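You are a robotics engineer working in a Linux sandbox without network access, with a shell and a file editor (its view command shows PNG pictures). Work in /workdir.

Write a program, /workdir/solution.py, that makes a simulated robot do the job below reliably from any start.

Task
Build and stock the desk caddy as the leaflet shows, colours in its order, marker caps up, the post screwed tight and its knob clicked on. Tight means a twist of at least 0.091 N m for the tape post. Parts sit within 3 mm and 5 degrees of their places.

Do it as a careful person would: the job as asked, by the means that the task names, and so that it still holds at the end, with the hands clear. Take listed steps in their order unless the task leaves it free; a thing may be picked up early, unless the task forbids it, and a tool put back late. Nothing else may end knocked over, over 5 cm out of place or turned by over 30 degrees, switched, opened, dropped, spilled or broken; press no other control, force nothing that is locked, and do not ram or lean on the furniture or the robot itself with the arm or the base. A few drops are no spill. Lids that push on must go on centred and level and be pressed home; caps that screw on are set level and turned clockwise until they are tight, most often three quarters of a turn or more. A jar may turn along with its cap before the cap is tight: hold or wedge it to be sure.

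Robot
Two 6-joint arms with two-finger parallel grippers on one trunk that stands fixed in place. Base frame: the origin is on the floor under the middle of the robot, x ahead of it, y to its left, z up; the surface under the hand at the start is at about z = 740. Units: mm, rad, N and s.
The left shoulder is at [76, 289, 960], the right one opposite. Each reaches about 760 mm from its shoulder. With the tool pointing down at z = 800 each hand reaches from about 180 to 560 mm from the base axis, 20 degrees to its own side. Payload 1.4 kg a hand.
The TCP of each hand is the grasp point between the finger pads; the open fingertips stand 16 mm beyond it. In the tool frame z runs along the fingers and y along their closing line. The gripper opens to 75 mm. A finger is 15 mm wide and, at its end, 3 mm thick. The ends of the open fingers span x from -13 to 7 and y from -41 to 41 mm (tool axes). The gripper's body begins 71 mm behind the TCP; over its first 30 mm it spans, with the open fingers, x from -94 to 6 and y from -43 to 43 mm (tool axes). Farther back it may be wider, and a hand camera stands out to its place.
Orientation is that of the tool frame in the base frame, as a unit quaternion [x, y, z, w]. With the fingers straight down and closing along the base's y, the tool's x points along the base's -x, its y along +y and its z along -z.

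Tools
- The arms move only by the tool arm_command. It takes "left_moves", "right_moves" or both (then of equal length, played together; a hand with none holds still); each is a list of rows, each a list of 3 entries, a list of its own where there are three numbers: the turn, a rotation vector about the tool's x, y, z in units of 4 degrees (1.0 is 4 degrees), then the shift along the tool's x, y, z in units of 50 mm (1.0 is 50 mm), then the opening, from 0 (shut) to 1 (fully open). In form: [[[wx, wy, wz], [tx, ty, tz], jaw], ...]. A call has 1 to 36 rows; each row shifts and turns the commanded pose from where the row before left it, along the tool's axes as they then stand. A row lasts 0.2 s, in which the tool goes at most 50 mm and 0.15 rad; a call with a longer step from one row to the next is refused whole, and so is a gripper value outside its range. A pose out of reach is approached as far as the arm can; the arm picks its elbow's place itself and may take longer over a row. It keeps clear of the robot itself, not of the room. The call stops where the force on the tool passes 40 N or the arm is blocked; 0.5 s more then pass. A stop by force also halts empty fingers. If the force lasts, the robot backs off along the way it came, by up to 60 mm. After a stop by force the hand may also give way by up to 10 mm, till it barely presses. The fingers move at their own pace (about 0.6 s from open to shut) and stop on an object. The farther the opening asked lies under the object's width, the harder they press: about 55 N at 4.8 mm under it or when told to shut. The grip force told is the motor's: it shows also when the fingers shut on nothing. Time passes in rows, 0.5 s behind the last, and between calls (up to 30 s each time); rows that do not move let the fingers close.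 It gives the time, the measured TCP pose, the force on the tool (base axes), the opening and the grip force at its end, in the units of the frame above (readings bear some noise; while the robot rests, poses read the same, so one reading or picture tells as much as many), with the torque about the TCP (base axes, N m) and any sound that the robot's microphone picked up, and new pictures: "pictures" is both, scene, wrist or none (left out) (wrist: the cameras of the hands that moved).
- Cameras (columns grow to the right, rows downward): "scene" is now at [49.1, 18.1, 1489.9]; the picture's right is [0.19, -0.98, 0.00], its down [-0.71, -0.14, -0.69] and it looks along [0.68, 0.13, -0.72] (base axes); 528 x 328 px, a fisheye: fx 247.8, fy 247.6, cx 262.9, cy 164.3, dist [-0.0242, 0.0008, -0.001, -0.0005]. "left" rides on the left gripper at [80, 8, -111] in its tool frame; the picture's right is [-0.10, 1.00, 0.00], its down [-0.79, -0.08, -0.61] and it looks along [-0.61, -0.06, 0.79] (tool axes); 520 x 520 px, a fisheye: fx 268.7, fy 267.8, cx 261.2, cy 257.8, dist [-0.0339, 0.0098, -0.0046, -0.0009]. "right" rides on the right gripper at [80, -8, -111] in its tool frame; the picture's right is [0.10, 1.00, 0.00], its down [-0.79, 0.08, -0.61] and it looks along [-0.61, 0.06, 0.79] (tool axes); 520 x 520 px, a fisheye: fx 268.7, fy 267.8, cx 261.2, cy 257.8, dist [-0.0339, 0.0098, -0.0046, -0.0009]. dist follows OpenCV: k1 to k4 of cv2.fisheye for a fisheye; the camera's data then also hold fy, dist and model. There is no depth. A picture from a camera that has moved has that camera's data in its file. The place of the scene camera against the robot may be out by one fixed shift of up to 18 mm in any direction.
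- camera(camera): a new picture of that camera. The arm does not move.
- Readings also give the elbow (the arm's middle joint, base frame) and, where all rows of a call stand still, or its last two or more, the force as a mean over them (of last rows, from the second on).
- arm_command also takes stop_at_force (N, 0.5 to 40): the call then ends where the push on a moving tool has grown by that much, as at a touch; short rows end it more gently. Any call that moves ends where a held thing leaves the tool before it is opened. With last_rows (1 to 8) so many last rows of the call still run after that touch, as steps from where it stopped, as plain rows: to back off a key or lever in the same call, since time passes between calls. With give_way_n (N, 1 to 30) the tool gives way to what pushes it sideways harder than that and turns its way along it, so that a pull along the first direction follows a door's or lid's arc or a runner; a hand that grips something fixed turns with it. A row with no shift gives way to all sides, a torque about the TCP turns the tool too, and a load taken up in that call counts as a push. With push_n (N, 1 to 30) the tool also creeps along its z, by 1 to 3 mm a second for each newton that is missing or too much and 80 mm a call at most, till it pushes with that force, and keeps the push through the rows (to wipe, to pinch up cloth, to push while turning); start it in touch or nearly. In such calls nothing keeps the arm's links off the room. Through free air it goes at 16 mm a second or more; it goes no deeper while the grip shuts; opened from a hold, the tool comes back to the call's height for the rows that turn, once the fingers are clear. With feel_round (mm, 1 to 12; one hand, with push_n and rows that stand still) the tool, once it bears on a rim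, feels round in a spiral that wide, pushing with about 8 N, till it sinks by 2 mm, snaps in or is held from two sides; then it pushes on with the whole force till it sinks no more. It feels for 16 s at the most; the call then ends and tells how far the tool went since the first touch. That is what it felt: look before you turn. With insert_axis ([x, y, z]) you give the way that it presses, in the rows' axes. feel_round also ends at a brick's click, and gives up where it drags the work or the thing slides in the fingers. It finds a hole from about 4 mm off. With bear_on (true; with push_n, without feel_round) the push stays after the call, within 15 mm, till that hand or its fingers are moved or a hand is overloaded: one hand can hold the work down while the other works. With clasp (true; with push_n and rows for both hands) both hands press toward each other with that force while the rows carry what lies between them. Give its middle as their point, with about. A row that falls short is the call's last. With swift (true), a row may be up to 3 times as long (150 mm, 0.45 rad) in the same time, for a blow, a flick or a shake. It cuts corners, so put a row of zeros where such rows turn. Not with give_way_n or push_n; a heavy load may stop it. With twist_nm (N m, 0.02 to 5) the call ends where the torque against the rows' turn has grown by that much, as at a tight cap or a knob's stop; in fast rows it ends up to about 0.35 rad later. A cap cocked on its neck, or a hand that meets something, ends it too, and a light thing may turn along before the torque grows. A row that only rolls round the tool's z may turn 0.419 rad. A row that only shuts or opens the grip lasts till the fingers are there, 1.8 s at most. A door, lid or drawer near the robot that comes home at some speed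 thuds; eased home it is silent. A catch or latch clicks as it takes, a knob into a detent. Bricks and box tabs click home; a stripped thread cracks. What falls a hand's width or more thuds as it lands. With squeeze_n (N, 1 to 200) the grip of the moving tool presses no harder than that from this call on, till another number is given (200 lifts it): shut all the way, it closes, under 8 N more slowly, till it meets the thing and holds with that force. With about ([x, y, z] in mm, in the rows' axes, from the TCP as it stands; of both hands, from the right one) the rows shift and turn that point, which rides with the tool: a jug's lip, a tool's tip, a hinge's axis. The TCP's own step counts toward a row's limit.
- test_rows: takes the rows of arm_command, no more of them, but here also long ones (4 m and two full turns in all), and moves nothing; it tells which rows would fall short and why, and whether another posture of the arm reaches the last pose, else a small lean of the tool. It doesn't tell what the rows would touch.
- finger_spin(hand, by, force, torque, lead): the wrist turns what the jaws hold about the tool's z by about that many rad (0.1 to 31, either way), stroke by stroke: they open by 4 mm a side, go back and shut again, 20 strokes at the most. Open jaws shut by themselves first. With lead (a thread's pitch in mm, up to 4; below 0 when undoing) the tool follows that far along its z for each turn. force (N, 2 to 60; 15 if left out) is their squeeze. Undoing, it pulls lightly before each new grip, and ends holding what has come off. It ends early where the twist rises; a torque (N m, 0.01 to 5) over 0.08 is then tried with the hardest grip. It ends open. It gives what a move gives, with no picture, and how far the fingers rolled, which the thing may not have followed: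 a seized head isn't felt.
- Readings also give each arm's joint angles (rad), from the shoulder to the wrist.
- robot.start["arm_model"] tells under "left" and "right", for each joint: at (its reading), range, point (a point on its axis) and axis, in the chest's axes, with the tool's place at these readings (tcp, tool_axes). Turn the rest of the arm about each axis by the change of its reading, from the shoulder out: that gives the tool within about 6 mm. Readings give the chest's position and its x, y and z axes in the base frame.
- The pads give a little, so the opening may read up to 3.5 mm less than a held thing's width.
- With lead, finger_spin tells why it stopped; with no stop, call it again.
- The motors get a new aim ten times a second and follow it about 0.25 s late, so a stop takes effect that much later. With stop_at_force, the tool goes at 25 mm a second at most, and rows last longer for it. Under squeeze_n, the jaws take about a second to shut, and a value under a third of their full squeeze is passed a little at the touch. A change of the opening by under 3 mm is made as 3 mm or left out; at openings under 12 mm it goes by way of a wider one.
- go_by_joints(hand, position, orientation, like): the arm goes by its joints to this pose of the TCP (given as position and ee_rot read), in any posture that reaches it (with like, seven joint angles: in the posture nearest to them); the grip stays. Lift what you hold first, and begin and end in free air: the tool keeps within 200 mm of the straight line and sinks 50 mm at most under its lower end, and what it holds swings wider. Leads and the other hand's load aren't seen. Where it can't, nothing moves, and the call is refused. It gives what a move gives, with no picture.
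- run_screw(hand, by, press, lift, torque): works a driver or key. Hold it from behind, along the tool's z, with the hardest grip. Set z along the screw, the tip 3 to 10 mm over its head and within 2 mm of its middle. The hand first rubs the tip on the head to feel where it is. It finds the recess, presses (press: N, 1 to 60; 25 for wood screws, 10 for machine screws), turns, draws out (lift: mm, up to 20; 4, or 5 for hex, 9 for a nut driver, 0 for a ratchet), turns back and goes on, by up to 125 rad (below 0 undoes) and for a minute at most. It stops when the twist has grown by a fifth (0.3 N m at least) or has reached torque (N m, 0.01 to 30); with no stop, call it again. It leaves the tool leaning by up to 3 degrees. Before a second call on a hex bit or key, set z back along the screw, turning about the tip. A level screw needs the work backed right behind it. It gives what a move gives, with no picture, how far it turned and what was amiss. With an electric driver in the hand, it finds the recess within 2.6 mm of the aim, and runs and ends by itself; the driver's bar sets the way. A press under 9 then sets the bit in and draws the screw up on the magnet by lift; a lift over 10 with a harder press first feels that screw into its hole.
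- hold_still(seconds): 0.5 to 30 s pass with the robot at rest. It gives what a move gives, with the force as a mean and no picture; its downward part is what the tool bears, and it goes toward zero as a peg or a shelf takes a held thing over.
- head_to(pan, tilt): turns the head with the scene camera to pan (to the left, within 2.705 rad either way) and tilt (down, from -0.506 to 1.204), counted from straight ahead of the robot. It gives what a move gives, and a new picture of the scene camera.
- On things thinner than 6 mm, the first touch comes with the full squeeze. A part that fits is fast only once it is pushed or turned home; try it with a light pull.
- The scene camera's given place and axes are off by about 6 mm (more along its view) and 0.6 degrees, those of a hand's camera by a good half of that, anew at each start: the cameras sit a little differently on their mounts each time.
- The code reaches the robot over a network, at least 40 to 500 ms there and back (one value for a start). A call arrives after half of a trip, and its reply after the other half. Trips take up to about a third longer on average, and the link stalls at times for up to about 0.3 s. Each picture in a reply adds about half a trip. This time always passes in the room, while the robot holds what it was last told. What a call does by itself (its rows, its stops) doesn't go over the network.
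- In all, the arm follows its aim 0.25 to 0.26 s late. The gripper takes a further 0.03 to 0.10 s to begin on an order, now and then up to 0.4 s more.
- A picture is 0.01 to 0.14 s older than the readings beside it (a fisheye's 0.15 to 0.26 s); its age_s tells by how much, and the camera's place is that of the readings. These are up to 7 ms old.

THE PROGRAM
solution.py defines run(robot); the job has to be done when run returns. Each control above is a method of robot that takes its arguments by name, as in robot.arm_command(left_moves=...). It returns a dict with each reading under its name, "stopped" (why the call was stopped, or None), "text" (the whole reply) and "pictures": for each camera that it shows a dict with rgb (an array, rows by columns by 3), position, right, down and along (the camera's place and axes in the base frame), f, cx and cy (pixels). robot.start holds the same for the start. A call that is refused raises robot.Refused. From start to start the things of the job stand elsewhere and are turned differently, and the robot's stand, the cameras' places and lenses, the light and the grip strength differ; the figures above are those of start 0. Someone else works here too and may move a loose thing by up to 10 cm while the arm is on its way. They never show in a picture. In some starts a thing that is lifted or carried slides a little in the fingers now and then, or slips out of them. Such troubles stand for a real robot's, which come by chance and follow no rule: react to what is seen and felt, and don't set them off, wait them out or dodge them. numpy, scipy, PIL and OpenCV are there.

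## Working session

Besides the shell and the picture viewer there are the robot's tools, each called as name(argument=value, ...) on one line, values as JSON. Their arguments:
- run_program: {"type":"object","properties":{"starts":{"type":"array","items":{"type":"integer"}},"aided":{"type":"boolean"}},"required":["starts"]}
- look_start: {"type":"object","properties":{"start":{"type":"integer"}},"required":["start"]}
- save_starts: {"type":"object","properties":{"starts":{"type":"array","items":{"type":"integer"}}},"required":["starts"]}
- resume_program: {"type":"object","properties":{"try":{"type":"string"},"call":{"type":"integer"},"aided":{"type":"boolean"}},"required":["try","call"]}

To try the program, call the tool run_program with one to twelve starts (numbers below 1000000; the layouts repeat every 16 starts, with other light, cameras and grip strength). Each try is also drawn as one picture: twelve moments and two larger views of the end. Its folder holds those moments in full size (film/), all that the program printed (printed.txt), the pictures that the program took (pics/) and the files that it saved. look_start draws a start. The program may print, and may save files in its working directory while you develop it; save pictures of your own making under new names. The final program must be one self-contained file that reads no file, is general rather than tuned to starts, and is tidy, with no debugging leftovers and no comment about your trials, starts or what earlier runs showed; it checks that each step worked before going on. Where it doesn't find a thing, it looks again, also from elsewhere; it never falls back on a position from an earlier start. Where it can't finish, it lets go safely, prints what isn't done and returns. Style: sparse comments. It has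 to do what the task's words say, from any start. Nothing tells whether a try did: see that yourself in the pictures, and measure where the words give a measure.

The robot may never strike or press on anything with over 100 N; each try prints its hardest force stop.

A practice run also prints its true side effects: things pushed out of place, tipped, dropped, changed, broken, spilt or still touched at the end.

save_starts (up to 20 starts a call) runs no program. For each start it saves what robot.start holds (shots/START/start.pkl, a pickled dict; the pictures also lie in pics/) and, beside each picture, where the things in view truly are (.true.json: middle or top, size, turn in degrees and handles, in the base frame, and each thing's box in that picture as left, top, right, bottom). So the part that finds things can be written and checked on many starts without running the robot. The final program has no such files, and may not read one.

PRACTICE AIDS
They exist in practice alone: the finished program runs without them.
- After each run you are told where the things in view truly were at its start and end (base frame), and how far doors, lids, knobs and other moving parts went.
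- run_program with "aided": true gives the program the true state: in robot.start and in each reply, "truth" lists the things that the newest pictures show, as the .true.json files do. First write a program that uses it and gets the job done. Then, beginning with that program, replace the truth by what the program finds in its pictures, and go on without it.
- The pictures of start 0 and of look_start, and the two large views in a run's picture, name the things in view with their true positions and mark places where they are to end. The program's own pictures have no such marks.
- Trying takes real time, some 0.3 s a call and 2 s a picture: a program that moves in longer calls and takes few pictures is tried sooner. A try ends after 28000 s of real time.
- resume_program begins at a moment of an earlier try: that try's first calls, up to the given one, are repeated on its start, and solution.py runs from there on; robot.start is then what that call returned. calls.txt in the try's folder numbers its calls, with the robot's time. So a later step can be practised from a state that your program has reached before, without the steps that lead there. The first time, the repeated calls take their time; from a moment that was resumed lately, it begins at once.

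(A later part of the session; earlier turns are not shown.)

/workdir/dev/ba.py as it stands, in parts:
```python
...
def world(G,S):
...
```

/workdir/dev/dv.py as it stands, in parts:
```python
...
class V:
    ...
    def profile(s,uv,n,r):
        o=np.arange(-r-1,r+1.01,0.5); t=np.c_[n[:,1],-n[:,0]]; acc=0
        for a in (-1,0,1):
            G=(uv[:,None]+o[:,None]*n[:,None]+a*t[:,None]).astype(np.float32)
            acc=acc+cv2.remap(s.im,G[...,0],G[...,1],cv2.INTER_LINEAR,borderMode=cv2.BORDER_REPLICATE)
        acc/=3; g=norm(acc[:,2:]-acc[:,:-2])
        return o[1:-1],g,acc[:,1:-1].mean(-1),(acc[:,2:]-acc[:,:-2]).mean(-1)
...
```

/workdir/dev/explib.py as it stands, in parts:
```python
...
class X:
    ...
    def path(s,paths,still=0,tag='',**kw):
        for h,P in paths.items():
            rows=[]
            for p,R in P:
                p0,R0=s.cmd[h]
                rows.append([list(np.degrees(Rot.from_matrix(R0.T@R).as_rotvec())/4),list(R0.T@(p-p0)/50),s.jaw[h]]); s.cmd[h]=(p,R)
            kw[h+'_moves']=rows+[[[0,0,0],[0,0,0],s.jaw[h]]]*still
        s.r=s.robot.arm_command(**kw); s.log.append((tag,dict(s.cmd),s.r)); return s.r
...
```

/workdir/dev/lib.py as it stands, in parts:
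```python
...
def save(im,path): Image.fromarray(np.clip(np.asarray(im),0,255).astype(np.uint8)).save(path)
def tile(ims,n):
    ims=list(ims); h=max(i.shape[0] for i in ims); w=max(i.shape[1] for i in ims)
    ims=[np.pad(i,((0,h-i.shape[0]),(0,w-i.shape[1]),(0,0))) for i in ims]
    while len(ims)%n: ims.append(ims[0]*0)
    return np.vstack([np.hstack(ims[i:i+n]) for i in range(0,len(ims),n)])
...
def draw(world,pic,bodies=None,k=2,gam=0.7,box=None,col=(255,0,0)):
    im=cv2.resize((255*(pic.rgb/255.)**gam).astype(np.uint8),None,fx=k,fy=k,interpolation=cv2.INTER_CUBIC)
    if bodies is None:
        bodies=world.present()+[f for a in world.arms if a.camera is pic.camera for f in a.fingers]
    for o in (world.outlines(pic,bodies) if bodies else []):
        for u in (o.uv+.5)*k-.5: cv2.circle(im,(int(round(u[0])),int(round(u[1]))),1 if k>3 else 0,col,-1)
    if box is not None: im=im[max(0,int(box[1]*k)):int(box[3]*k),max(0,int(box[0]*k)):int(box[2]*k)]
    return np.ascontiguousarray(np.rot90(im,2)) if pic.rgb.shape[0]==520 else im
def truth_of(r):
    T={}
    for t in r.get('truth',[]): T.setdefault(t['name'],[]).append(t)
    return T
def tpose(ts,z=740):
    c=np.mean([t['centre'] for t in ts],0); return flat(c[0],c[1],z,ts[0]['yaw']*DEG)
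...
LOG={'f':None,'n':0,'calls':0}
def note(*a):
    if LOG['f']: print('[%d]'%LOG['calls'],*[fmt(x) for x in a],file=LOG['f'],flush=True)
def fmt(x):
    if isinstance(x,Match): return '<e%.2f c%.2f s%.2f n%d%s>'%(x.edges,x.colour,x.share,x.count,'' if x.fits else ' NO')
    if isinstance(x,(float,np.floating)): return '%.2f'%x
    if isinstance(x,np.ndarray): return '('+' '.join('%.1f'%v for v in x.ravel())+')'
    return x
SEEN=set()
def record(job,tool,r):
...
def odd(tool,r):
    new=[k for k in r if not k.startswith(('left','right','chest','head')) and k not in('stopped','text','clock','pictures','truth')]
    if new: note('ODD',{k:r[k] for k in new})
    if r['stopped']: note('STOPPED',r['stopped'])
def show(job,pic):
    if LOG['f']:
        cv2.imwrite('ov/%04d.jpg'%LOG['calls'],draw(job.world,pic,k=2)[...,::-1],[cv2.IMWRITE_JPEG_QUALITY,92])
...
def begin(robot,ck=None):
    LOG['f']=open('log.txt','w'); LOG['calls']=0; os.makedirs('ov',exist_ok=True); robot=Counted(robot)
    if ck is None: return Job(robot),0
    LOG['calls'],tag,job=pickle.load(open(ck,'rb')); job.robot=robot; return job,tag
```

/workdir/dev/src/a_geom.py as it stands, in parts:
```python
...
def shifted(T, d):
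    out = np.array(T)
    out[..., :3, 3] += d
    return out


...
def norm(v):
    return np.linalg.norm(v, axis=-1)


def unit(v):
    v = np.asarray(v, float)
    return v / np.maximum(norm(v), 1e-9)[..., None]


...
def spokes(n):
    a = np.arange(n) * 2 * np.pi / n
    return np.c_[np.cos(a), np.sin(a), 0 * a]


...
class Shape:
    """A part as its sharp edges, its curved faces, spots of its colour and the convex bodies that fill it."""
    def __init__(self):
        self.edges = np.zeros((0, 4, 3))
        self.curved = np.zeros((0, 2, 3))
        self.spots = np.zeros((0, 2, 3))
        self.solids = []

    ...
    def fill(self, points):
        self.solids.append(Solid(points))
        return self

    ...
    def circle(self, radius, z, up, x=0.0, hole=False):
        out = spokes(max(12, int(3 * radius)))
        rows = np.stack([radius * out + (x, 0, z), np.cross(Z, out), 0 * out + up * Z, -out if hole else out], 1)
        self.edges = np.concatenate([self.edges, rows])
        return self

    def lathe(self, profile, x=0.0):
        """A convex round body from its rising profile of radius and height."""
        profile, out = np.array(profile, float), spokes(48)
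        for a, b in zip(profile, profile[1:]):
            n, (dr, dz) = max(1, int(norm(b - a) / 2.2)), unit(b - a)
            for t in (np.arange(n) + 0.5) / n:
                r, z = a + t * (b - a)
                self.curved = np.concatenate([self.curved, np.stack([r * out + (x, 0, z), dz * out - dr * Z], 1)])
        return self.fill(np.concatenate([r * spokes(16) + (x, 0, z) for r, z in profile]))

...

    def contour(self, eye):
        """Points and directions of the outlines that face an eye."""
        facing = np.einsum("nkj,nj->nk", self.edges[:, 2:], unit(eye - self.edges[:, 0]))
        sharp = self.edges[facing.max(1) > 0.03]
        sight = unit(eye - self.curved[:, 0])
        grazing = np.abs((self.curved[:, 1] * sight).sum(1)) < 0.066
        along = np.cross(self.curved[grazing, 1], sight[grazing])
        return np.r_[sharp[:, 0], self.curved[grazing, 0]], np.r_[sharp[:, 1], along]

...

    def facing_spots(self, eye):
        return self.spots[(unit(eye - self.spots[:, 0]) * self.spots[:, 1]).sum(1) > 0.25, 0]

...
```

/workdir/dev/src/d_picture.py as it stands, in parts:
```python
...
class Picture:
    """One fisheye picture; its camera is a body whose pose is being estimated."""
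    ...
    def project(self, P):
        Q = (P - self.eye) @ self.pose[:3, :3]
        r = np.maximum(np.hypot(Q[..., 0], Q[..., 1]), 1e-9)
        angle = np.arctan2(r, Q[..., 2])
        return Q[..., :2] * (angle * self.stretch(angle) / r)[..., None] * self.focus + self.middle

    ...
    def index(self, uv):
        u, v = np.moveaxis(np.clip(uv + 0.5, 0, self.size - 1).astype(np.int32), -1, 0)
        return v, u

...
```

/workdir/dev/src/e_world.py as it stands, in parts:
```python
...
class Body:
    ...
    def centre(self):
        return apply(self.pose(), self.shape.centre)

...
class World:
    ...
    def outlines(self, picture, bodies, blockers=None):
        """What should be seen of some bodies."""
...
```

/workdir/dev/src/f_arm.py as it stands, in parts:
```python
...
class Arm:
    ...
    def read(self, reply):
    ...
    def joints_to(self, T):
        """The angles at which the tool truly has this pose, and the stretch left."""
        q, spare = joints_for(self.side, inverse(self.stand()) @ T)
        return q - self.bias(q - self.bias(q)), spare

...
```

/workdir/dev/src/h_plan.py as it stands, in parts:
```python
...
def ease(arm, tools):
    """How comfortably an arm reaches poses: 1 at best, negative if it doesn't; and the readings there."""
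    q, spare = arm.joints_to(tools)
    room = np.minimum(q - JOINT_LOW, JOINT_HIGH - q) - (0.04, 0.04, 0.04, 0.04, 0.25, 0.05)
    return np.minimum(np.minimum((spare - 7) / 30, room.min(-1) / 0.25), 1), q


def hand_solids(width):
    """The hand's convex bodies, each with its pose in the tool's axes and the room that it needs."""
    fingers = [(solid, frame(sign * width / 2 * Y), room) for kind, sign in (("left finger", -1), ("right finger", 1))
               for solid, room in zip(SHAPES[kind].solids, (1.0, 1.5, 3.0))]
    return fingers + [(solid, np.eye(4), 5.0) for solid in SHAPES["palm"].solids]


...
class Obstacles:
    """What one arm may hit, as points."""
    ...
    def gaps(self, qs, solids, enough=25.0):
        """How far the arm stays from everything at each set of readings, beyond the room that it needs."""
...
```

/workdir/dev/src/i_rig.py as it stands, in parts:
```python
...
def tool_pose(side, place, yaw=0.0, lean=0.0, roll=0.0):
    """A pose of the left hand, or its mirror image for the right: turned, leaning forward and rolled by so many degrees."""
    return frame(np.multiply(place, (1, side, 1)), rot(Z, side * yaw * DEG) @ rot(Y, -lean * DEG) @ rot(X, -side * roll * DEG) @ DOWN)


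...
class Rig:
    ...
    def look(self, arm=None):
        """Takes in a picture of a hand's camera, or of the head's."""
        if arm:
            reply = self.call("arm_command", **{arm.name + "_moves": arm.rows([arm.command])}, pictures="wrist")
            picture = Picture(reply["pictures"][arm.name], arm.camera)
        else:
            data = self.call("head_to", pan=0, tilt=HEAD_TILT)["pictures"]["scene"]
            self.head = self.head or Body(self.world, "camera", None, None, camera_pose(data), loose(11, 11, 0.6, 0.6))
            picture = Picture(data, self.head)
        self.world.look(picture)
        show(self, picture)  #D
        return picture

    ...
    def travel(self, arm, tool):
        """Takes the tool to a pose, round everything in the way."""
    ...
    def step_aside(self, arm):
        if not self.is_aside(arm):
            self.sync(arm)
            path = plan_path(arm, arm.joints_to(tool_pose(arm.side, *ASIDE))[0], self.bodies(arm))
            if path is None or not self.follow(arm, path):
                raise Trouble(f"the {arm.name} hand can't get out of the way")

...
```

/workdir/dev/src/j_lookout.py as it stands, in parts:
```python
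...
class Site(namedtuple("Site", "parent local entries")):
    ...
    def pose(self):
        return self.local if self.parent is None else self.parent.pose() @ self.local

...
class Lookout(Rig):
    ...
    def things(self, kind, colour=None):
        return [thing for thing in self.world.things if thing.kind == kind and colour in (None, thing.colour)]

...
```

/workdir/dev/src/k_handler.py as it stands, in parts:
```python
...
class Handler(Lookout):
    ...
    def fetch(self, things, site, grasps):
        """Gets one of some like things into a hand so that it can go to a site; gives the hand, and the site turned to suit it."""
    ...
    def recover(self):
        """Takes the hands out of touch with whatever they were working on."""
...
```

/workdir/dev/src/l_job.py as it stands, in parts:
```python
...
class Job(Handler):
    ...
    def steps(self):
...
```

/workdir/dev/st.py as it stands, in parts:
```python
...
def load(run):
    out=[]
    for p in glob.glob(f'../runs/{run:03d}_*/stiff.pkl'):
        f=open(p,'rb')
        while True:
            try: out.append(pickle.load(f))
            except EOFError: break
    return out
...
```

View /workdir/tmp/a.png

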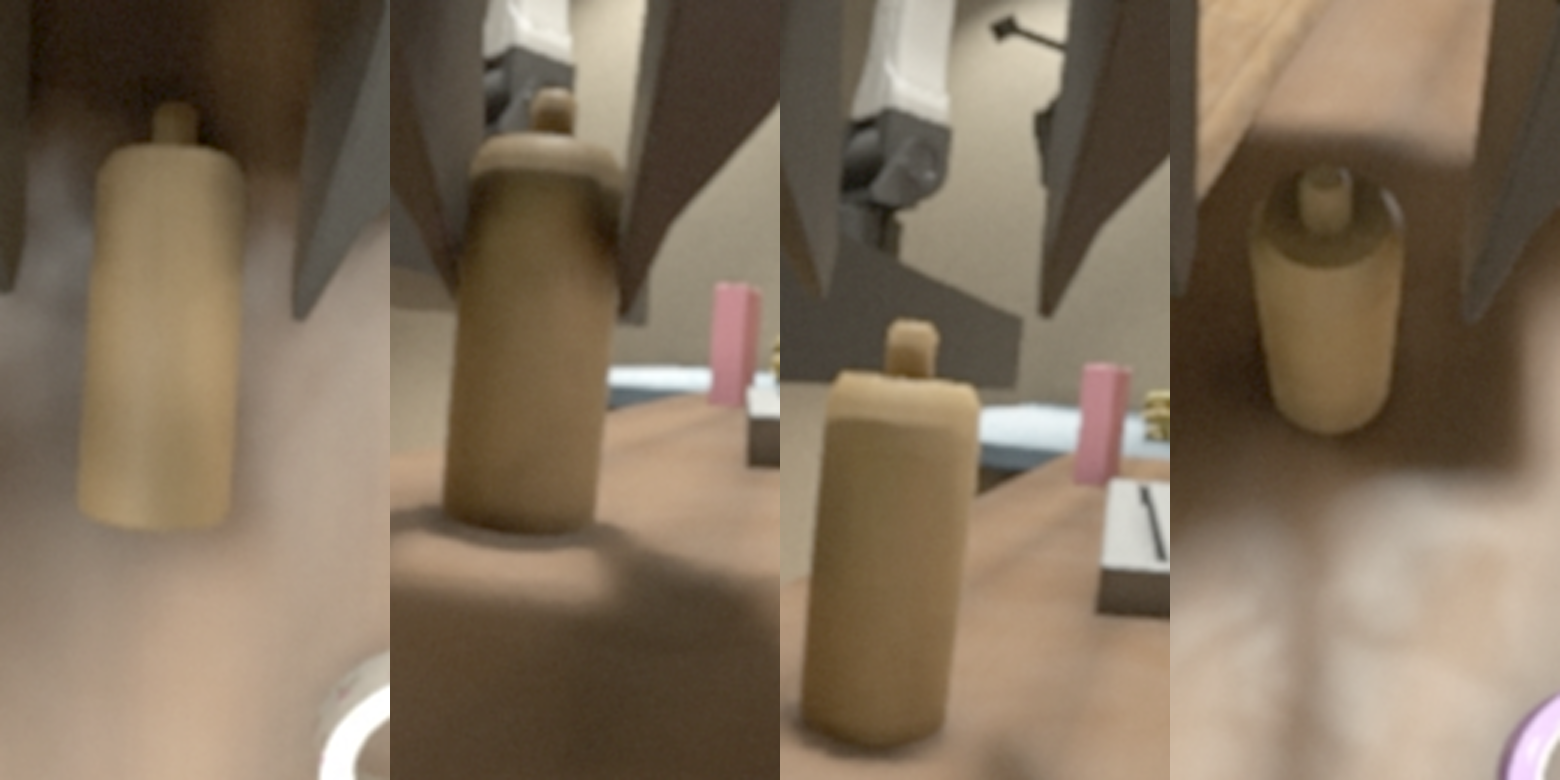

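```bash
cd /workdir/dev; df -h /workdir | tail -1; python - <<'E'
p='lib.py'; s=open(p).read()
s=s.replace("def show(job,pic):","""def snap(job,pic):
    if LOG['f']:
        ok,png=cv2.imencode('.png',pic.rgb)
        d=dict(f=pic.focus[0],fy=pic.focus[1],cx=pic.middle[0],cy=pic.middle[1],dist=pic.distortion)
        pickle.dump((job.world,pic.camera,d,png),open('ov/%04d.pkl'%LOG['calls'],'wb'))
def unsnap(run,call,start='*'):
    w,cam,d,png=pickle.load(open(glob.glob(f'/workdir/runs/{run:03d}_start{start}/ov/{call:04d}.pkl')[0],'rb'))
    d['rgb']=cv2.imdecode(png,1); return w,Picture(d,cam)
def show(job,pic):""")
s=s.replace("    if r['stopped']: note","""    for t in r.get('truth',[]):
        if t['name'] in WATCH: note('TRUTH',t)
    if r['stopped']: note""").replace("SEEN=set()","WATCH=set()")
open(p,'w').write(s)
p='src/i_rig.py'; s=open(p).read()
s=s.replace("        self.world.look(picture)\n","        snap(self, picture)  #D\n        self.world.look(picture)\n")
open(p,'w').write(s)
E
cat > /workdir/solution.py <<'E'
import sys; sys.path.insert(0,'/workdir/dev')
from lib import *
def run(robot):
    job,first=begin(robot,'/workdir/runs/016_start14/ck_0208.pkl')
    WATCH.update(['tape post','post knob'])
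    job.step_aside(job.arms[0]); arm=job.arms[1]; arm.jaw=75
    for t in job.things('knob')+job.things('post'):
        c=t.centre()
        for off,yaw,lean in (((0,0,75),0,10),((-45,0,45),0,45),((0,-45,50),-70,40),((0,45,50),70,40)):
            T=tool_pose(-1,(0,0,0),yaw,lean); T[:3,3]=c+off
            if ease(arm,T[None])[0][0]<0 or Obstacles(arm).gaps(arm.joints_to(T[None])[0],hand_solids(75))[0]<5: note('skip',t,off); continue
            job.travel(arm,T); job.look(arm); note(t,t.match,t.centre())
E
```

```text
/dev/vda        252G  2.1G   80G   3% /
```

resume_program(try="016_start14", call=208, aided=true)

```text
start 14: the program ran to its end; ended at 479 s after 9 calls; force stops 0; side effects: none; picture: runs/018_start14/film.png
truly, at the start (base frame, mm): caddy base middle [464.0, 97.0, 753.0], turned -101.0 degrees; long caddy wall middle [298.0, 74.0, 772.0], turned -85.0 degrees; long caddy wall middle [340.0, 77.0, 772.0], turned -85.0 degrees; caddy cross wall middle [519.0, 412.0, 777.0], turned -38.0 degrees; caddy cross wall middle [496.0, 382.0, 777.0], turned -38.0 degrees; caddy cross wall middle [473.0, 353.0, 777.0], turned -38.0 degrees; caddy cross wall middle [449.0, 323.0, 777.0], turned -38.0 degrees; marker plate middle [329.0, 405.0, 748.0], turned -171.0 degrees; red felt marker middle [496.0, -200.0, 805.0], turned -101.0 degrees; blue felt marker middle [513.0, -110.0, 805.0], turned -101.0 degrees; green felt marker middle [504.0, -155.0, 805.0], turned -101.0 degrees; yellow memo block middle [339.0, 230.0, 779.0], turned 161.0 degrees; pink memo block middle [255.0, 282.0, 779.0], turned 170.0 degrees; purple tape roll middle [345.0, -190.0, 747.0], turned 10.0 degrees; orange tape roll middle [413.0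, -197.0, 747.0], turned -175.0 degrees; black tape roll middle [397.0, -118.0, 747.0], turned 152.0 degrees
truly, at the end (base frame, mm): caddy base middle [464.0, 97.0, 753.0], turned -101.0 degrees; long caddy wall middle [448.0, 139.0, 775.0], turned -101.0 degrees; long caddy wall middle [497.0, 129.0, 776.0], turned -101.0 degrees; caddy cross wall middle [477.0, 157.0, 787.0], turned -11.0 degrees; caddy cross wall middle [489.0, 213.0, 787.0], turned -11.0 degrees; caddy cross wall middle [483.0, 185.0, 787.0], turned -11.0 degrees; caddy cross wall middle [456.0, 54.0, 787.0], turned -11.0 degrees; marker plate middle [467.0, 105.0, 806.0], turned 79.0 degrees; red felt marker middle [496.0, -200.0, 805.0], turned -101.0 degrees; blue felt marker middle [513.0, -110.0, 805.0], turned -101.0 degrees; green felt marker middle [504.0, -155.0, 805.0], turned -101.0 degrees; yellow memo block middle [339.0, 230.0, 779.0], turned 161.0 degrees; pink memo block middle [255.0, 282.0, 779.0], turned 170.0 degrees; purple tape roll middle [345.0, -190.0, 747.0], turned 10.0 degrees; orange tape roll middle [413.0, -197.0, 747.0], turned -175.0 degrees; black tape roll middle [397.0, -118.0, 747.0], turned 152.0 degrees
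```

```bash
cd /workdir; cat runs/018*/log.txt | cut -c1-250
```

```text
[211] knob <e0.32 c0.91 s1.00 n97> (562.7 -325.3 747.8)
[213] knob <e0.31 c0.01 s1.00 n84 NO> (562.7 -325.5 747.7)
[215] knob <e0.34 c0.74 s1.00 n84> (562.6 -325.6 747.7)
[215] skip knob (0, 45, 50)
[215] skip post (0, 0, 75)
[215] skip post (-45, 0, 45)
[217] post <e0.19 c0.66 s0.78 n176 NO> (254.5 -229.0 752.8)
[217] skip post (0, 45, 50)
```

```bash
cd /workdir/dev; cat > z.py <<'E'
from lib import *
def crop(w,pic,t,half,k,over=True,gam=0.7):
    u=pic.project(t.centre()); box=(u[0]-half,u[1]-half,u[0]+half,u[1]+half)
    return draw(w,pic,[t] if over else [],k=k,box=box,gam=gam)
if __name__=='__main__':
    run,kind,half,k=int(sys.argv[1]),sys.argv[2],int(sys.argv[3]),int(sys.argv[4]); ims=[]
    for c in sys.argv[5:]:
        w,pic=unsnap(run,int(c)); w.look(pic)
        t=min([t for t in w.things if kind in str(t)],key=lambda t:norm(t.centre()-pic.eye)); print(c,t,fmt(t.match),t.centre())
        ims.append(crop(w,pic,t,half,k))
    save(tile(ims,min(4,len(ims))),'../tmp/a.png')
E
python z.py 18 knob 60 4 211 213 215
```

```text
211 knob <e0.32 c0.91 s1.00 n97> [ 562.75 -325.34  747.76]
213 knob <e0.31 c0.01 s1.00 n84 NO> [ 562.73 -325.45  747.73]
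215 knob <e0.34 c0.74 s1.00 n84> [ 562.63 -325.56  747.72]
```

View /workdir/tmp/a.png

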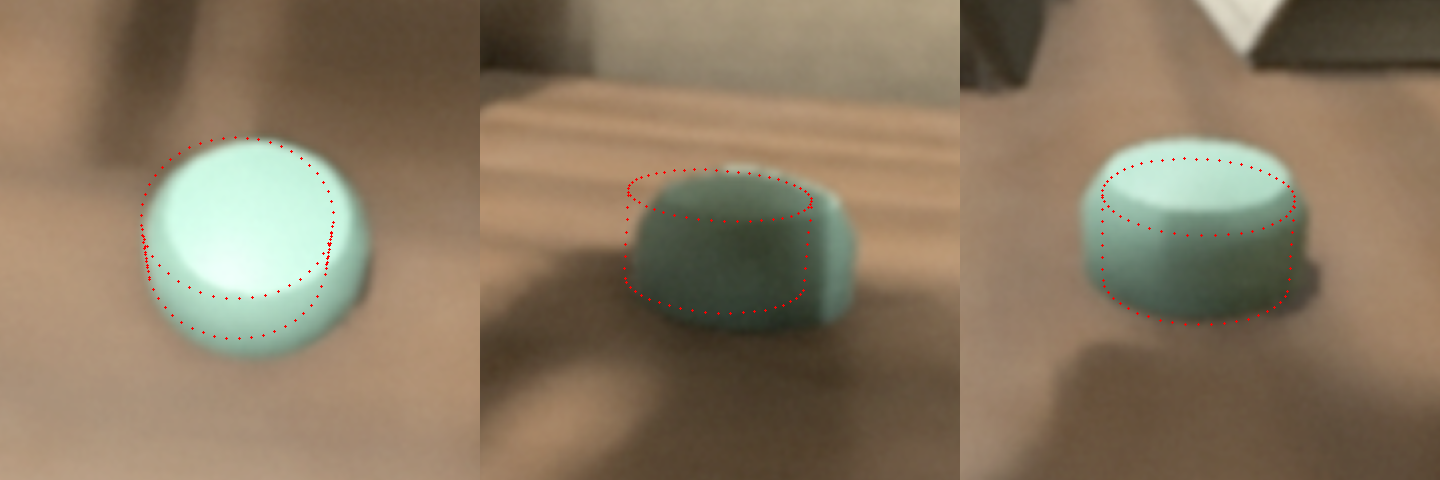

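```bash
cd /workdir/dev; cat > /workdir/solution.py <<'E'
import sys; sys.path.insert(0,'/workdir/dev')
from lib import *
def run(robot):
    job,first=begin(robot,'/workdir/runs/016_start14/ck_0208.pkl')
    S=job.steps(); post=job.things('post')[0]
    try: arm,site=job.fetch([post],S[7].site,SCREWING)
    except Trouble as t: note(t)
    job.recover(); arm=job.arms[1]; post.known=True
    if arm.held: return
    arm.jaw=75
    for t in [post]+job.things('marker')[:1]+job.things('roll')[:1]+job.things('knob'):
        c=t.centre(); n=0
        for off,yaw,lean in (((0,0,110),0,10),((-55,0,55),0,45),((0,-55,60),-80,45),((0,55,60),80,45),((40,-40,60),-130,40),((-40,-40,70),-45,40),((-40,40,70),45,40)):
            T=tool_pose(-1,(0,0,0),yaw,lean); T[:3,3]=c+off+(0,0,35*(t.kind=='marker'))
            if n>3 or ease(arm,T[None])[0][0]<0 or Obstacles(arm).gaps(arm.joints_to(T[None])[0],hand_solids(75))[0]<5: continue
            job.travel(arm,T); job.look(arm); note(t,t.match,t.centre()); n+=1
E
cat > fitshape.py <<'E'
from z import *
from scipy.optimize import minimize
def score(pic,w,t,sig):
    os_=w.outlines(pic,[t])
    if not os_: return 0
    o=os_[0]; im=pic.blurs[sig]
    f=lambda d:cv2.remap(im,(o.uv+d*o.normals)[None,:,0].astype(np.float32),(o.uv+d*o.normals)[None,:,1].astype(np.float32),cv2.INTER_CUBIC)[0]
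    g=norm(f(0.7)-f(-0.7))
    return np.average(np.sqrt(g+0.01),weights=o.length+1e-6)
def fit(kind,make,p0,shots,free=lambda p:None,half=60):
    V=[]
    for run,c in shots:
        w,pic=unsnap(run,c); ts=[t for t in w.things if t.kind==kind and t.known]; t=min(ts,key=lambda t:norm(t.centre()-pic.eye))
        t.known=False; w.look(pic); t.known=True
        pic.blurs={s:cv2.GaussianBlur(np.log(pic.rgb.astype(np.float32)+15),(0,0),s) for s in (3,1.5,0.7)}; V.append((w,pic,t))
    P0=V[-1][2].pose().copy(); n=len(V)
    def setp(x):
        SHAPES[kind]=make(*x[2:2+len(p0)])
        for i,(w,pic,t) in enumerate(V): t.parent=None; t.local=shifted(P0,np.r_[x[:2],0]+x[2+len(p0)+2*i:][:2]@pic.pose[:3,:2].T)
    def cost(x,sig):
        setp(x); return -sum(score(pic,w,t,sig) for w,pic,t in V)+0.003*(x[2+len(p0):]**2).sum()
    x=np.r_[0,0,p0,np.zeros(2*n)]; rng=np.random.default_rng(0)
    for sig,st in ((3,2),(1.5,0.8),(0.7,0.4),(0.7,0.15)):
        best=cost(x,sig)
        for it in range(450):
            y=x+rng.normal(size=len(x))*st*(rng.random(len(x))<0.22)*np.r_[np.ones(2+len(p0)),np.full(2*n,0.4)]; c=cost(y,sig)
            if c<best: x,best=y,c
        print(sig,'%.3f'%best,x)
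    setp(x); save(tile([crop(w,pic,t,half,4) for w,pic,t in V],min(4,n)),'../tmp/a.png')
E
```

```text
(no output)
```

resume_program(try="016_start14", call=208)

```text
start 14: the program ran to its end; ended at 579 s after 53 calls; force stops 0; side effects: none; picture: runs/019_start14/film.png
truly, at the start (base frame, mm): caddy base middle [464.0, 97.0, 753.0], turned -101.0 degrees; long caddy wall middle [298.0, 74.0, 772.0], turned -85.0 degrees; long caddy wall middle [340.0, 77.0, 772.0], turned -85.0 degrees; caddy cross wall middle [519.0, 412.0, 777.0], turned -38.0 degrees; caddy cross wall middle [496.0, 382.0, 777.0], turned -38.0 degrees; caddy cross wall middle [473.0, 353.0, 777.0], turned -38.0 degrees; caddy cross wall middle [449.0, 323.0, 777.0], turned -38.0 degrees; marker plate middle [329.0, 405.0, 748.0], turned -171.0 degrees; red felt marker middle [496.0, -200.0, 805.0], turned -101.0 degrees; blue felt marker middle [513.0, -110.0, 805.0], turned -101.0 degrees; green felt marker middle [504.0, -155.0, 805.0], turned -101.0 degrees; yellow memo block middle [339.0, 230.0, 779.0], turned 161.0 degrees; pink memo block middle [255.0, 282.0, 779.0], turned 170.0 degrees; purple tape roll middle [345.0, -190.0, 747.0], turned 10.0 degrees; orange tape roll middle [413.0, -197.0, 747.0], turned -175.0 degrees; black tape roll middle [397.0, -118.0, 747.0], turned 152.0 degrees
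truly, at the end (base frame, mm): caddy base middle [464.0, 97.0, 753.0], turned -101.0 degrees; long caddy wall middle [448.0, 139.0, 775.0], turned -101.0 degrees; long caddy wall middle [497.0, 129.0, 776.0], turned -101.0 degrees; caddy cross wall middle [477.0, 157.0, 787.0], turned -11.0 degrees; caddy cross wall middle [489.0, 213.0, 787.0], turned -11.0 degrees; caddy cross wall middle [483.0, 185.0, 787.0], turned -11.0 degrees; caddy cross wall middle [456.0, 54.0, 787.0], turned -11.0 degrees; marker plate middle [467.0, 105.0, 806.0], turned 79.0 degrees; red felt marker middle [496.0, -200.0, 805.0], turned -101.0 degrees; blue felt marker middle [513.0, -110.0, 805.0], turned -101.0 degrees; green felt marker middle [504.0, -155.0, 805.0], turned -101.0 degrees; yellow memo block middle [339.0, 230.0, 779.0], turned 161.0 degrees; pink memo block middle [255.0, 282.0, 779.0], turned 170.0 degrees; purple tape roll middle [345.0, -190.0, 747.0], turned 10.0 degrees; orange tape roll middle [413.0, -197.0, 747.0], turned -175.0 degrees; black tape roll middle [397.0, -118.0, 747.0], turned 152.0 degrees
```

```bash
cd /workdir; cat runs/019*/log.txt | cut -c1-150
```

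```text
[208] plan post right 2.66 lean 60.00 (-6.1 0.0 53.5) (270.0 -120.0 740.0)
[211]   sight post <e0.56 c0.27 s0.88 n107>
[213]   sight post <e0.56 c0.30 s0.88 n107>
[216]   at grasp (3.0 0.7 -4.2 -0.3 0.7 -0.2)
[217]   width 25.80 grip 52.90
[219]   held <e0.55 c0.25 s0.67 n80> width 25.80 (-3.7 -0.1 4.9 0.2 0.5 -0.2)
[221]   approach <e0.57 c0.01 s0.78 n93> (-4.5 5.7 8.4 1.3 1.3 0.3) grip (-3.6 0.2 3.6 0.1 1.0 -0.1)
[223]   approach <e0.61 c0.01 s0.77 n92> (-2.2 3.8 -1.6 0.8 0.4 -0.0) grip (-3.3 0.2 3.0 0.0 1.1 -0.2)
[224]   ready (-1.0 2.1 -1.0 0.4 0.3 0.2)
[225]   down (3.3 -0.6 2.0 -0.2 -1.1 -0.0) force (0.2 -0.9 8.5)
[229]   sight post <e0.64 c0.05 s0.90 n119>
[229]   released (-0.9 0.1 0.0 0.1 0.0 0.1)
[229] plan post right 1.88 lean 0.00 (0.0 0.0 57.0) None
[231]   sight post <e0.34 c0.00 s1.00 n194 NO>
[231] the post is not where it was
[235] post <e0.35 c0.07 s1.00 n235 NO> (270.2 -121.0 777.4)
[237] post <e0.68 c0.01 s0.97 n132> (268.7 -117.9 779.1)
[239] red marker <e0.51 c0.86 s0.67 n174> (505.3 -199.2 805.4)
[241] red marker <e0.81 c0.69 s0.72 n114> (505.3 -199.1 805.4)
[243] red marker <e0.60 c0.70 s0.65 n85> (505.2 -199.1 805.4)
[245] red marker <e0.35 c0.54 s0.71 n123> (505.1 -199.2 805.3)
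[247] purple roll <e0.94 c0.90 s1.00 n162> (353.6 -187.7 747.4)
[249] purple roll <e0.90 c0.69 s1.00 n152> (353.5 -187.8 747.4)
[251] purple roll <e0.83 c0.75 s1.00 n153> (353.5 -187.8 747.4)
[253] purple roll <e0.82 c0.92 s0.35 n53> (353.5 -187.8 747.4)
[255] knob <e0.43 c0.88 s1.00 n97> (560.6 -324.2 748.0)
[257] knob <e0.49 c0.58 s1.00 n84> (560.6 -324.2 747.9)
[259] knob <e0.57 c0.77 s1.00 n84> (560.5 -324.2 748.0)
[261] knob <e0.50 c0.84 s1.00 n84> (560.5 -324.1 748.0)
```

```bash
cd /workdir/dev; cat > f2.py <<'E'
from fitshape import *
def knob(r0,r1,r2,h1,h2,H):
    return Shape().lathe([(r0,0),(r1,h1),(r1,h2),(r2,H)]).circle(r0,0,-1).circle(r2,H,1)
def post(r,H,a,b,rp,hp,c):
    return Shape().lathe([(r,0),(r,H-a),(r-b,H)]).circle(r,0,-1).circle(r-b,H,1).lathe([(rp,H),(rp,H+hp-1),(rp-1,H+hp)]).circle(rp-1,H+hp,1)
if sys.argv[1]=='k': fit('knob',knob,[17,19,15,4,14,22],[(18,211),(18,213),(18,215),(19,255),(19,257),(19,259),(19,261)])
else: fit('post',post,[13,65,3,2.5,4,10,1],[(19,229),(19,231),(19,235),(19,237)],half=90)
E
export OMP_NUM_THREADS=1; (time python f2.py k; cp ../tmp/a.png ../tmp/b.png;  python f2.py p) 2>&1 | grep -v '^$'
```

```text
3 -2.640 [-1.17 -3.61 14.29 18.69 15.26  2.24 14.42 20.85 -0.85 -0.78 -2.42 -0.21 -1.83 -0.15  2.12 -0.99  1.34 -2.07 -0.23 -2.21 -0.78 -0.58]
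1.5 -3.388 [-1.07 -3.29 13.29 18.66 15.26  2.93 13.69 20.06 -2.08  0.83 -1.97 -0.55 -1.89  0.56  2.29 -0.13  1.74 -3.66 -1.85 -2.02  0.07 -1.26]
0.7 -3.969 [-0.92 -3.37 11.61 18.66 15.26  2.8  13.77 20.15 -2.27  0.73 -2.09 -0.94 -2.32  0.54  2.17 -0.4   2.13 -3.79 -1.49 -1.47  0.2  -1.36]
0.7 -3.988 [-0.92 -3.37 11.06 18.57 15.29  2.79 13.77 20.15 -2.3   0.68 -2.19 -0.95 -2.23  0.62  2.34 -0.28  2.22 -3.84 -1.48 -1.54  0.47 -1.27]
real	0m29.704s
user	0m29.177s
sys	0m0.157s
3 -1.668 [-0.26  2.13 12.33 65.61 -0.33 12.42 -0.1   6.7   6.61  0.48  1.78 -0.27 -0.14  1.4  -0.12  0.88 -0.56]
1.5 -2.202 [-0.26  2.02 13.25 65.24 -0.33 18.34 -0.47  6.66  6.51 -0.21  1.89 -0.03  0.72  1.31  0.21  1.2  -0.46]
0.7 -2.601 [-0.17  2.02 13.39 65.35 -0.3  20.11 -0.7   6.79  5.17  0.02  2.01  0.11 -0.16  1.25  0.09  1.49 -0.74]
0.7 -2.604 [-0.27  2.02 13.42 65.35 -0.3  19.86 -0.82  6.68  5.24  0.02  2.04  0.08 -0.16  1.3   0.06  1.42 -0.64]
```

View /workdir/tmp/b.png

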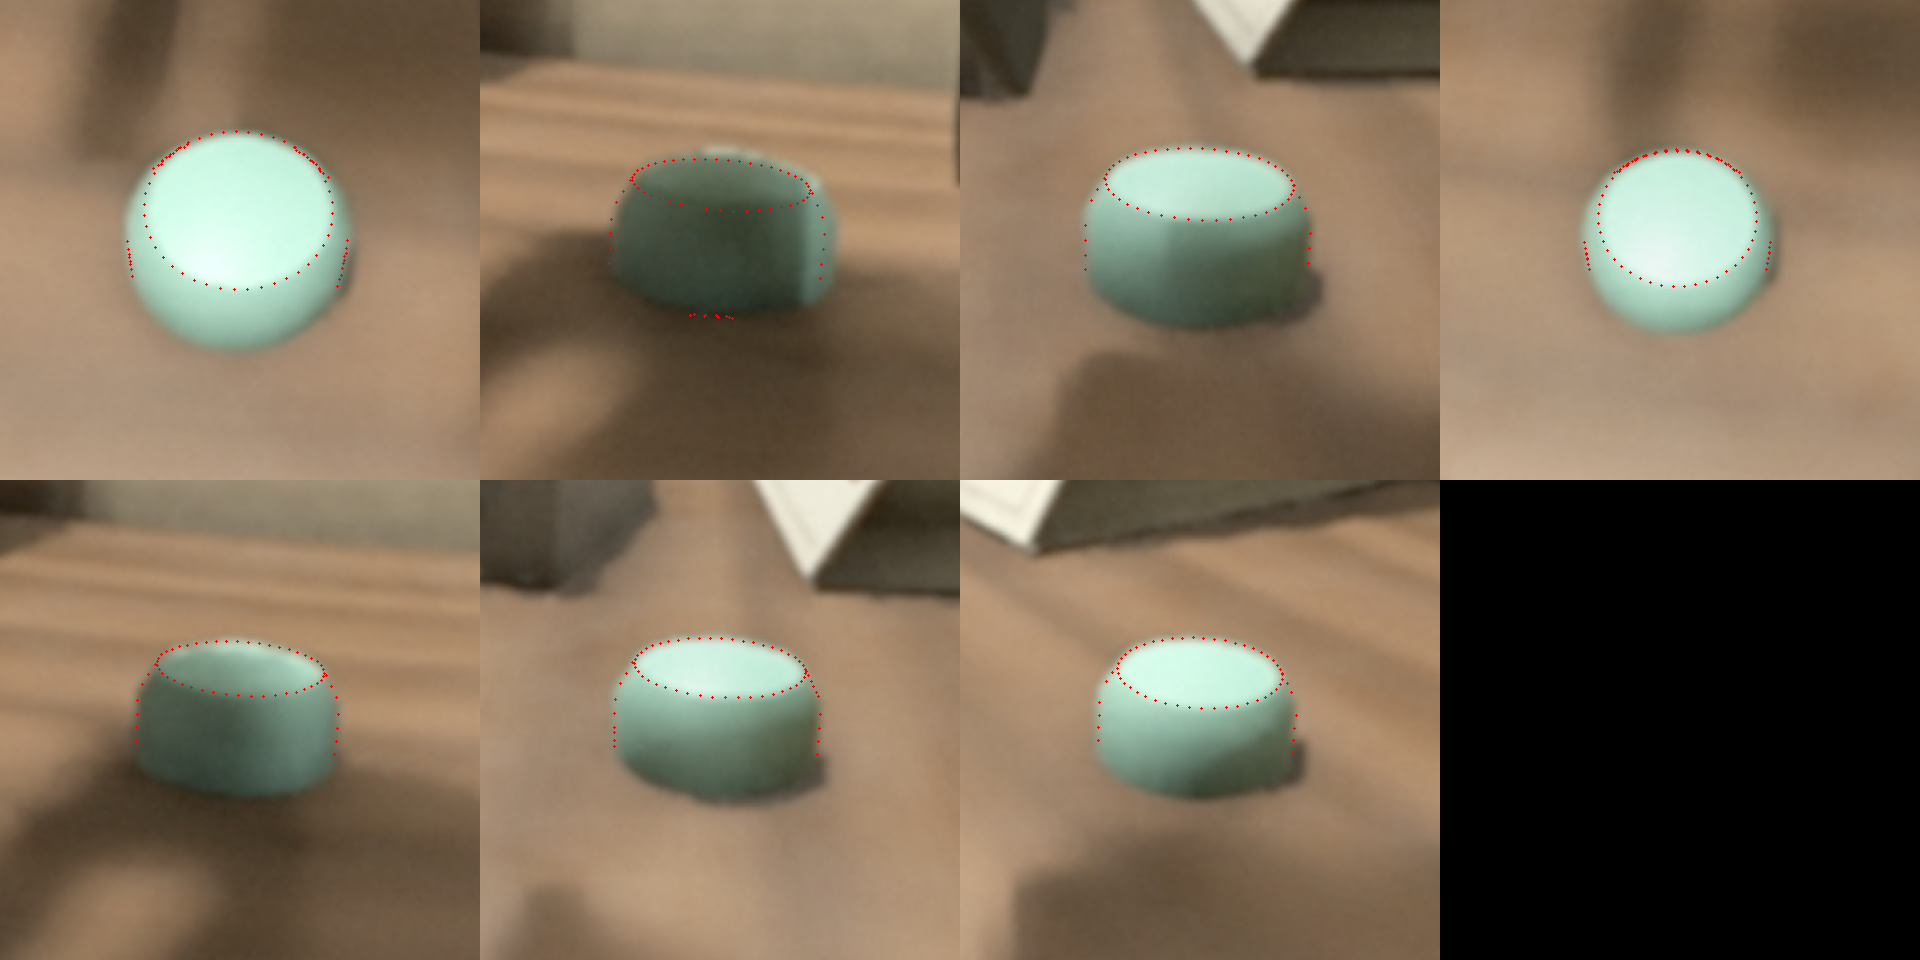

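```bash
cd /workdir/dev; python - <<'E'
p='src/a_geom.py'; s=open(p).read()
s=s.replace('''        self.edges = np.zeros((0, 4, 3))
        self.curved = np.zeros((0, 2, 3))
''','''        self.edges, self.creases = np.zeros((2, 0, 4, 3))
        self.curved = np.zeros((0, 4))
''')
a=s.index("        profile, out = np.array(profile, float), spokes(48)"); b=s.index("        return self.fill(np.concatenate([r * spokes(16)")
s=s[:a]+'''        profile = np.array(profile, float)
        slopes = np.divide(*np.diff(profile, axis=0).T)
        for a, b, slope in zip(profile, profile[1:], slopes):
            n = max(1, int(norm(b - a) / 2.2))
            self.curved = np.r_[self.curved, [(x, *(a + t * (b - a)), slope) for t in (np.arange(n) + 0.5) / n]]
        for (r, z), below, above in zip(profile[1:], slopes, slopes[1:]):
            out = spokes(int(3 * r))
            self.creases = np.r_[self.creases, np.stack([r * out + (x, 0, z), np.cross(Z, out), out - below * Z, out - above * Z], 1)]
'''+s[b:]
a=s.index("    def contour(self, eye):"); b=s.index("    def facing_spots")
s=s[:a]+'''    def silhouette(self, eye):
        """Points and directions where the round faces turn away from an eye."""
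        facing = np.einsum("nkj,nj->nk", self.creases[:, 2:], eye - self.creases[:, 0])
        x, r, z, slope = self.curved.T
        cosine = (r + slope * (eye[2] - z)) / np.hypot(eye[0] - x, eye[1])
        rows = [self.creases[facing.prod(1) < 0, :2]]
        for side in (-1, 1):
            angle = np.arctan2(eye[1], eye[0] - x) + side * np.arccos(np.clip(cosine, -1, 1))
            out = np.c_[np.cos(angle), np.sin(angle), 0 * x]
            rows.append(np.stack([r[:, None] * out + np.c_[x, 0 * x, z], unit(slope[:, None] * out + Z)], 1)[np.abs(cosine) < 1])
        return np.concatenate(rows)

    def contour(self, eye):
        """Points and directions of the outlines that face an eye."""
        facing = np.einsum("nkj,nj->nk", self.edges[:, 2:], unit(eye - self.edges[:, 0]))
        return np.r_[self.edges[facing.max(1) > 0.03, :2], self.silhouette(eye)].swapaxes(0, 1)

    def upper_edges(self, up):
        """Short stretches of the outlines that show from all sides above."""
        sharp = self.edges[(self.edges[:, 2:] @ up).max(1) > 0.6, :2]
        return np.cumsum(sharp if len(sharp) > 20 or len(self.curved) < 6 else np.r_[sharp, self.silhouette(1e4 * up + X)], 1)

'''+s[b:]
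open(p,'w').write(s)
p='f2.py'; s=open(p).read()
s=s.replace("def knob(r0,r1,r2,h1,h2,H):\n    return Shape().lathe([(r0,0),(r1,h1),(r1,h2),(r2,H)]).circle(r0,0,-1)","def knob(r0,r1,r2,h1,h2,H,z0):\n    return Shape().lathe([(r0,z0),(r1,h1),(r1,h2),(r2,H)]).circle(r0,z0,-1)").replace("[17,19,15,4,14,22]","[17,18.6,15.3,4,14,20.5,0]")
s=s.replace("def post(r,H,a,b,rp,hp,c):","def post(r,H,b,hp):\n    a=3; rp=4").replace("[13,65,3,2.5,4,10,1]","[13.3,65,2.5,10]")
open(p,'w').write(s)
E
export OMP_NUM_THREADS=1; (python f2.py k; cp ../tmp/a.png ../tmp/b.png;  python f2.py p) 2>&1 | grep -v '^$'; python - <<'E'
import cv2,numpy as np
a=cv2.imread('/workdir/tmp/a.png'); b=cv2.imread('/workdir/tmp/b.png')
a=np.hstack([a[:,i*720+160:i*720+560] for i in range(4)]); b=np.hstack([b[80:400,i*480+40:i*480+440] for i in (0,2)]+[b[560:880,i*480+40:i*480+440] for i in (0,1)])
cv2.imwrite('/workdir/tmp/a.png',np.vstack([a,b]))
E
```

```text
3 -2.685 [ 1.46 -2.45 16.48 18.58 15.29 11.79  1.48 18.63  3.04 -1.44  0.02 -0.61  0.9  -0.1   1.19  0.81 -1.15  1.07 -2.08  1.51 -0.52  1.2  -0.99]
1.5 -3.340 [ 1.3  -2.96 17.35 18.7  15.29 11.13  2.45 18.64  2.54 -2.14  0.08 -1.21  0.68 -0.3   1.51  2.32 -1.78  1.59 -2.21  0.73 -0.49  1.53 -0.57]
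0.7 -3.891 [ 1.05 -2.81 17.47 19.   15.36 10.91  3.03 18.66  3.07 -2.46 -0.27 -0.77  0.77 -0.52  1.65  1.84 -1.28  1.67 -2.85  0.54 -0.46  1.81 -0.75]
0.7 -3.912 [ 0.91 -2.81 17.62 19.01 15.36 11.23  3.04 18.64  3.03 -2.66 -0.09 -0.84  0.89 -0.62  1.73  1.76 -1.14  1.65 -2.95  0.32 -0.33  1.73 -0.64]
3 -1.544 [-0.46  2.74 12.97 68.09  3.5   5.13  0.39 -0.75  0.13 -0.88  0.27  0.06  0.68 -0.17]
1.5 -1.962 [-0.46  2.52 13.11 68.08  2.75  4.6   0.38 -0.8  -0.04 -0.53  0.55 -0.57  1.   -0.98]
0.7 -2.259 [-0.46  2.39 13.17 68.08  2.48  4.68  0.36 -0.8  -0.04 -0.63  0.78 -0.59  1.11 -1.4 ]
0.7 -2.261 [-0.46  2.39 13.17 68.1   2.48  4.65  0.36 -0.8  -0.04 -0.66  0.75 -0.65  1.11 -1.35]
```

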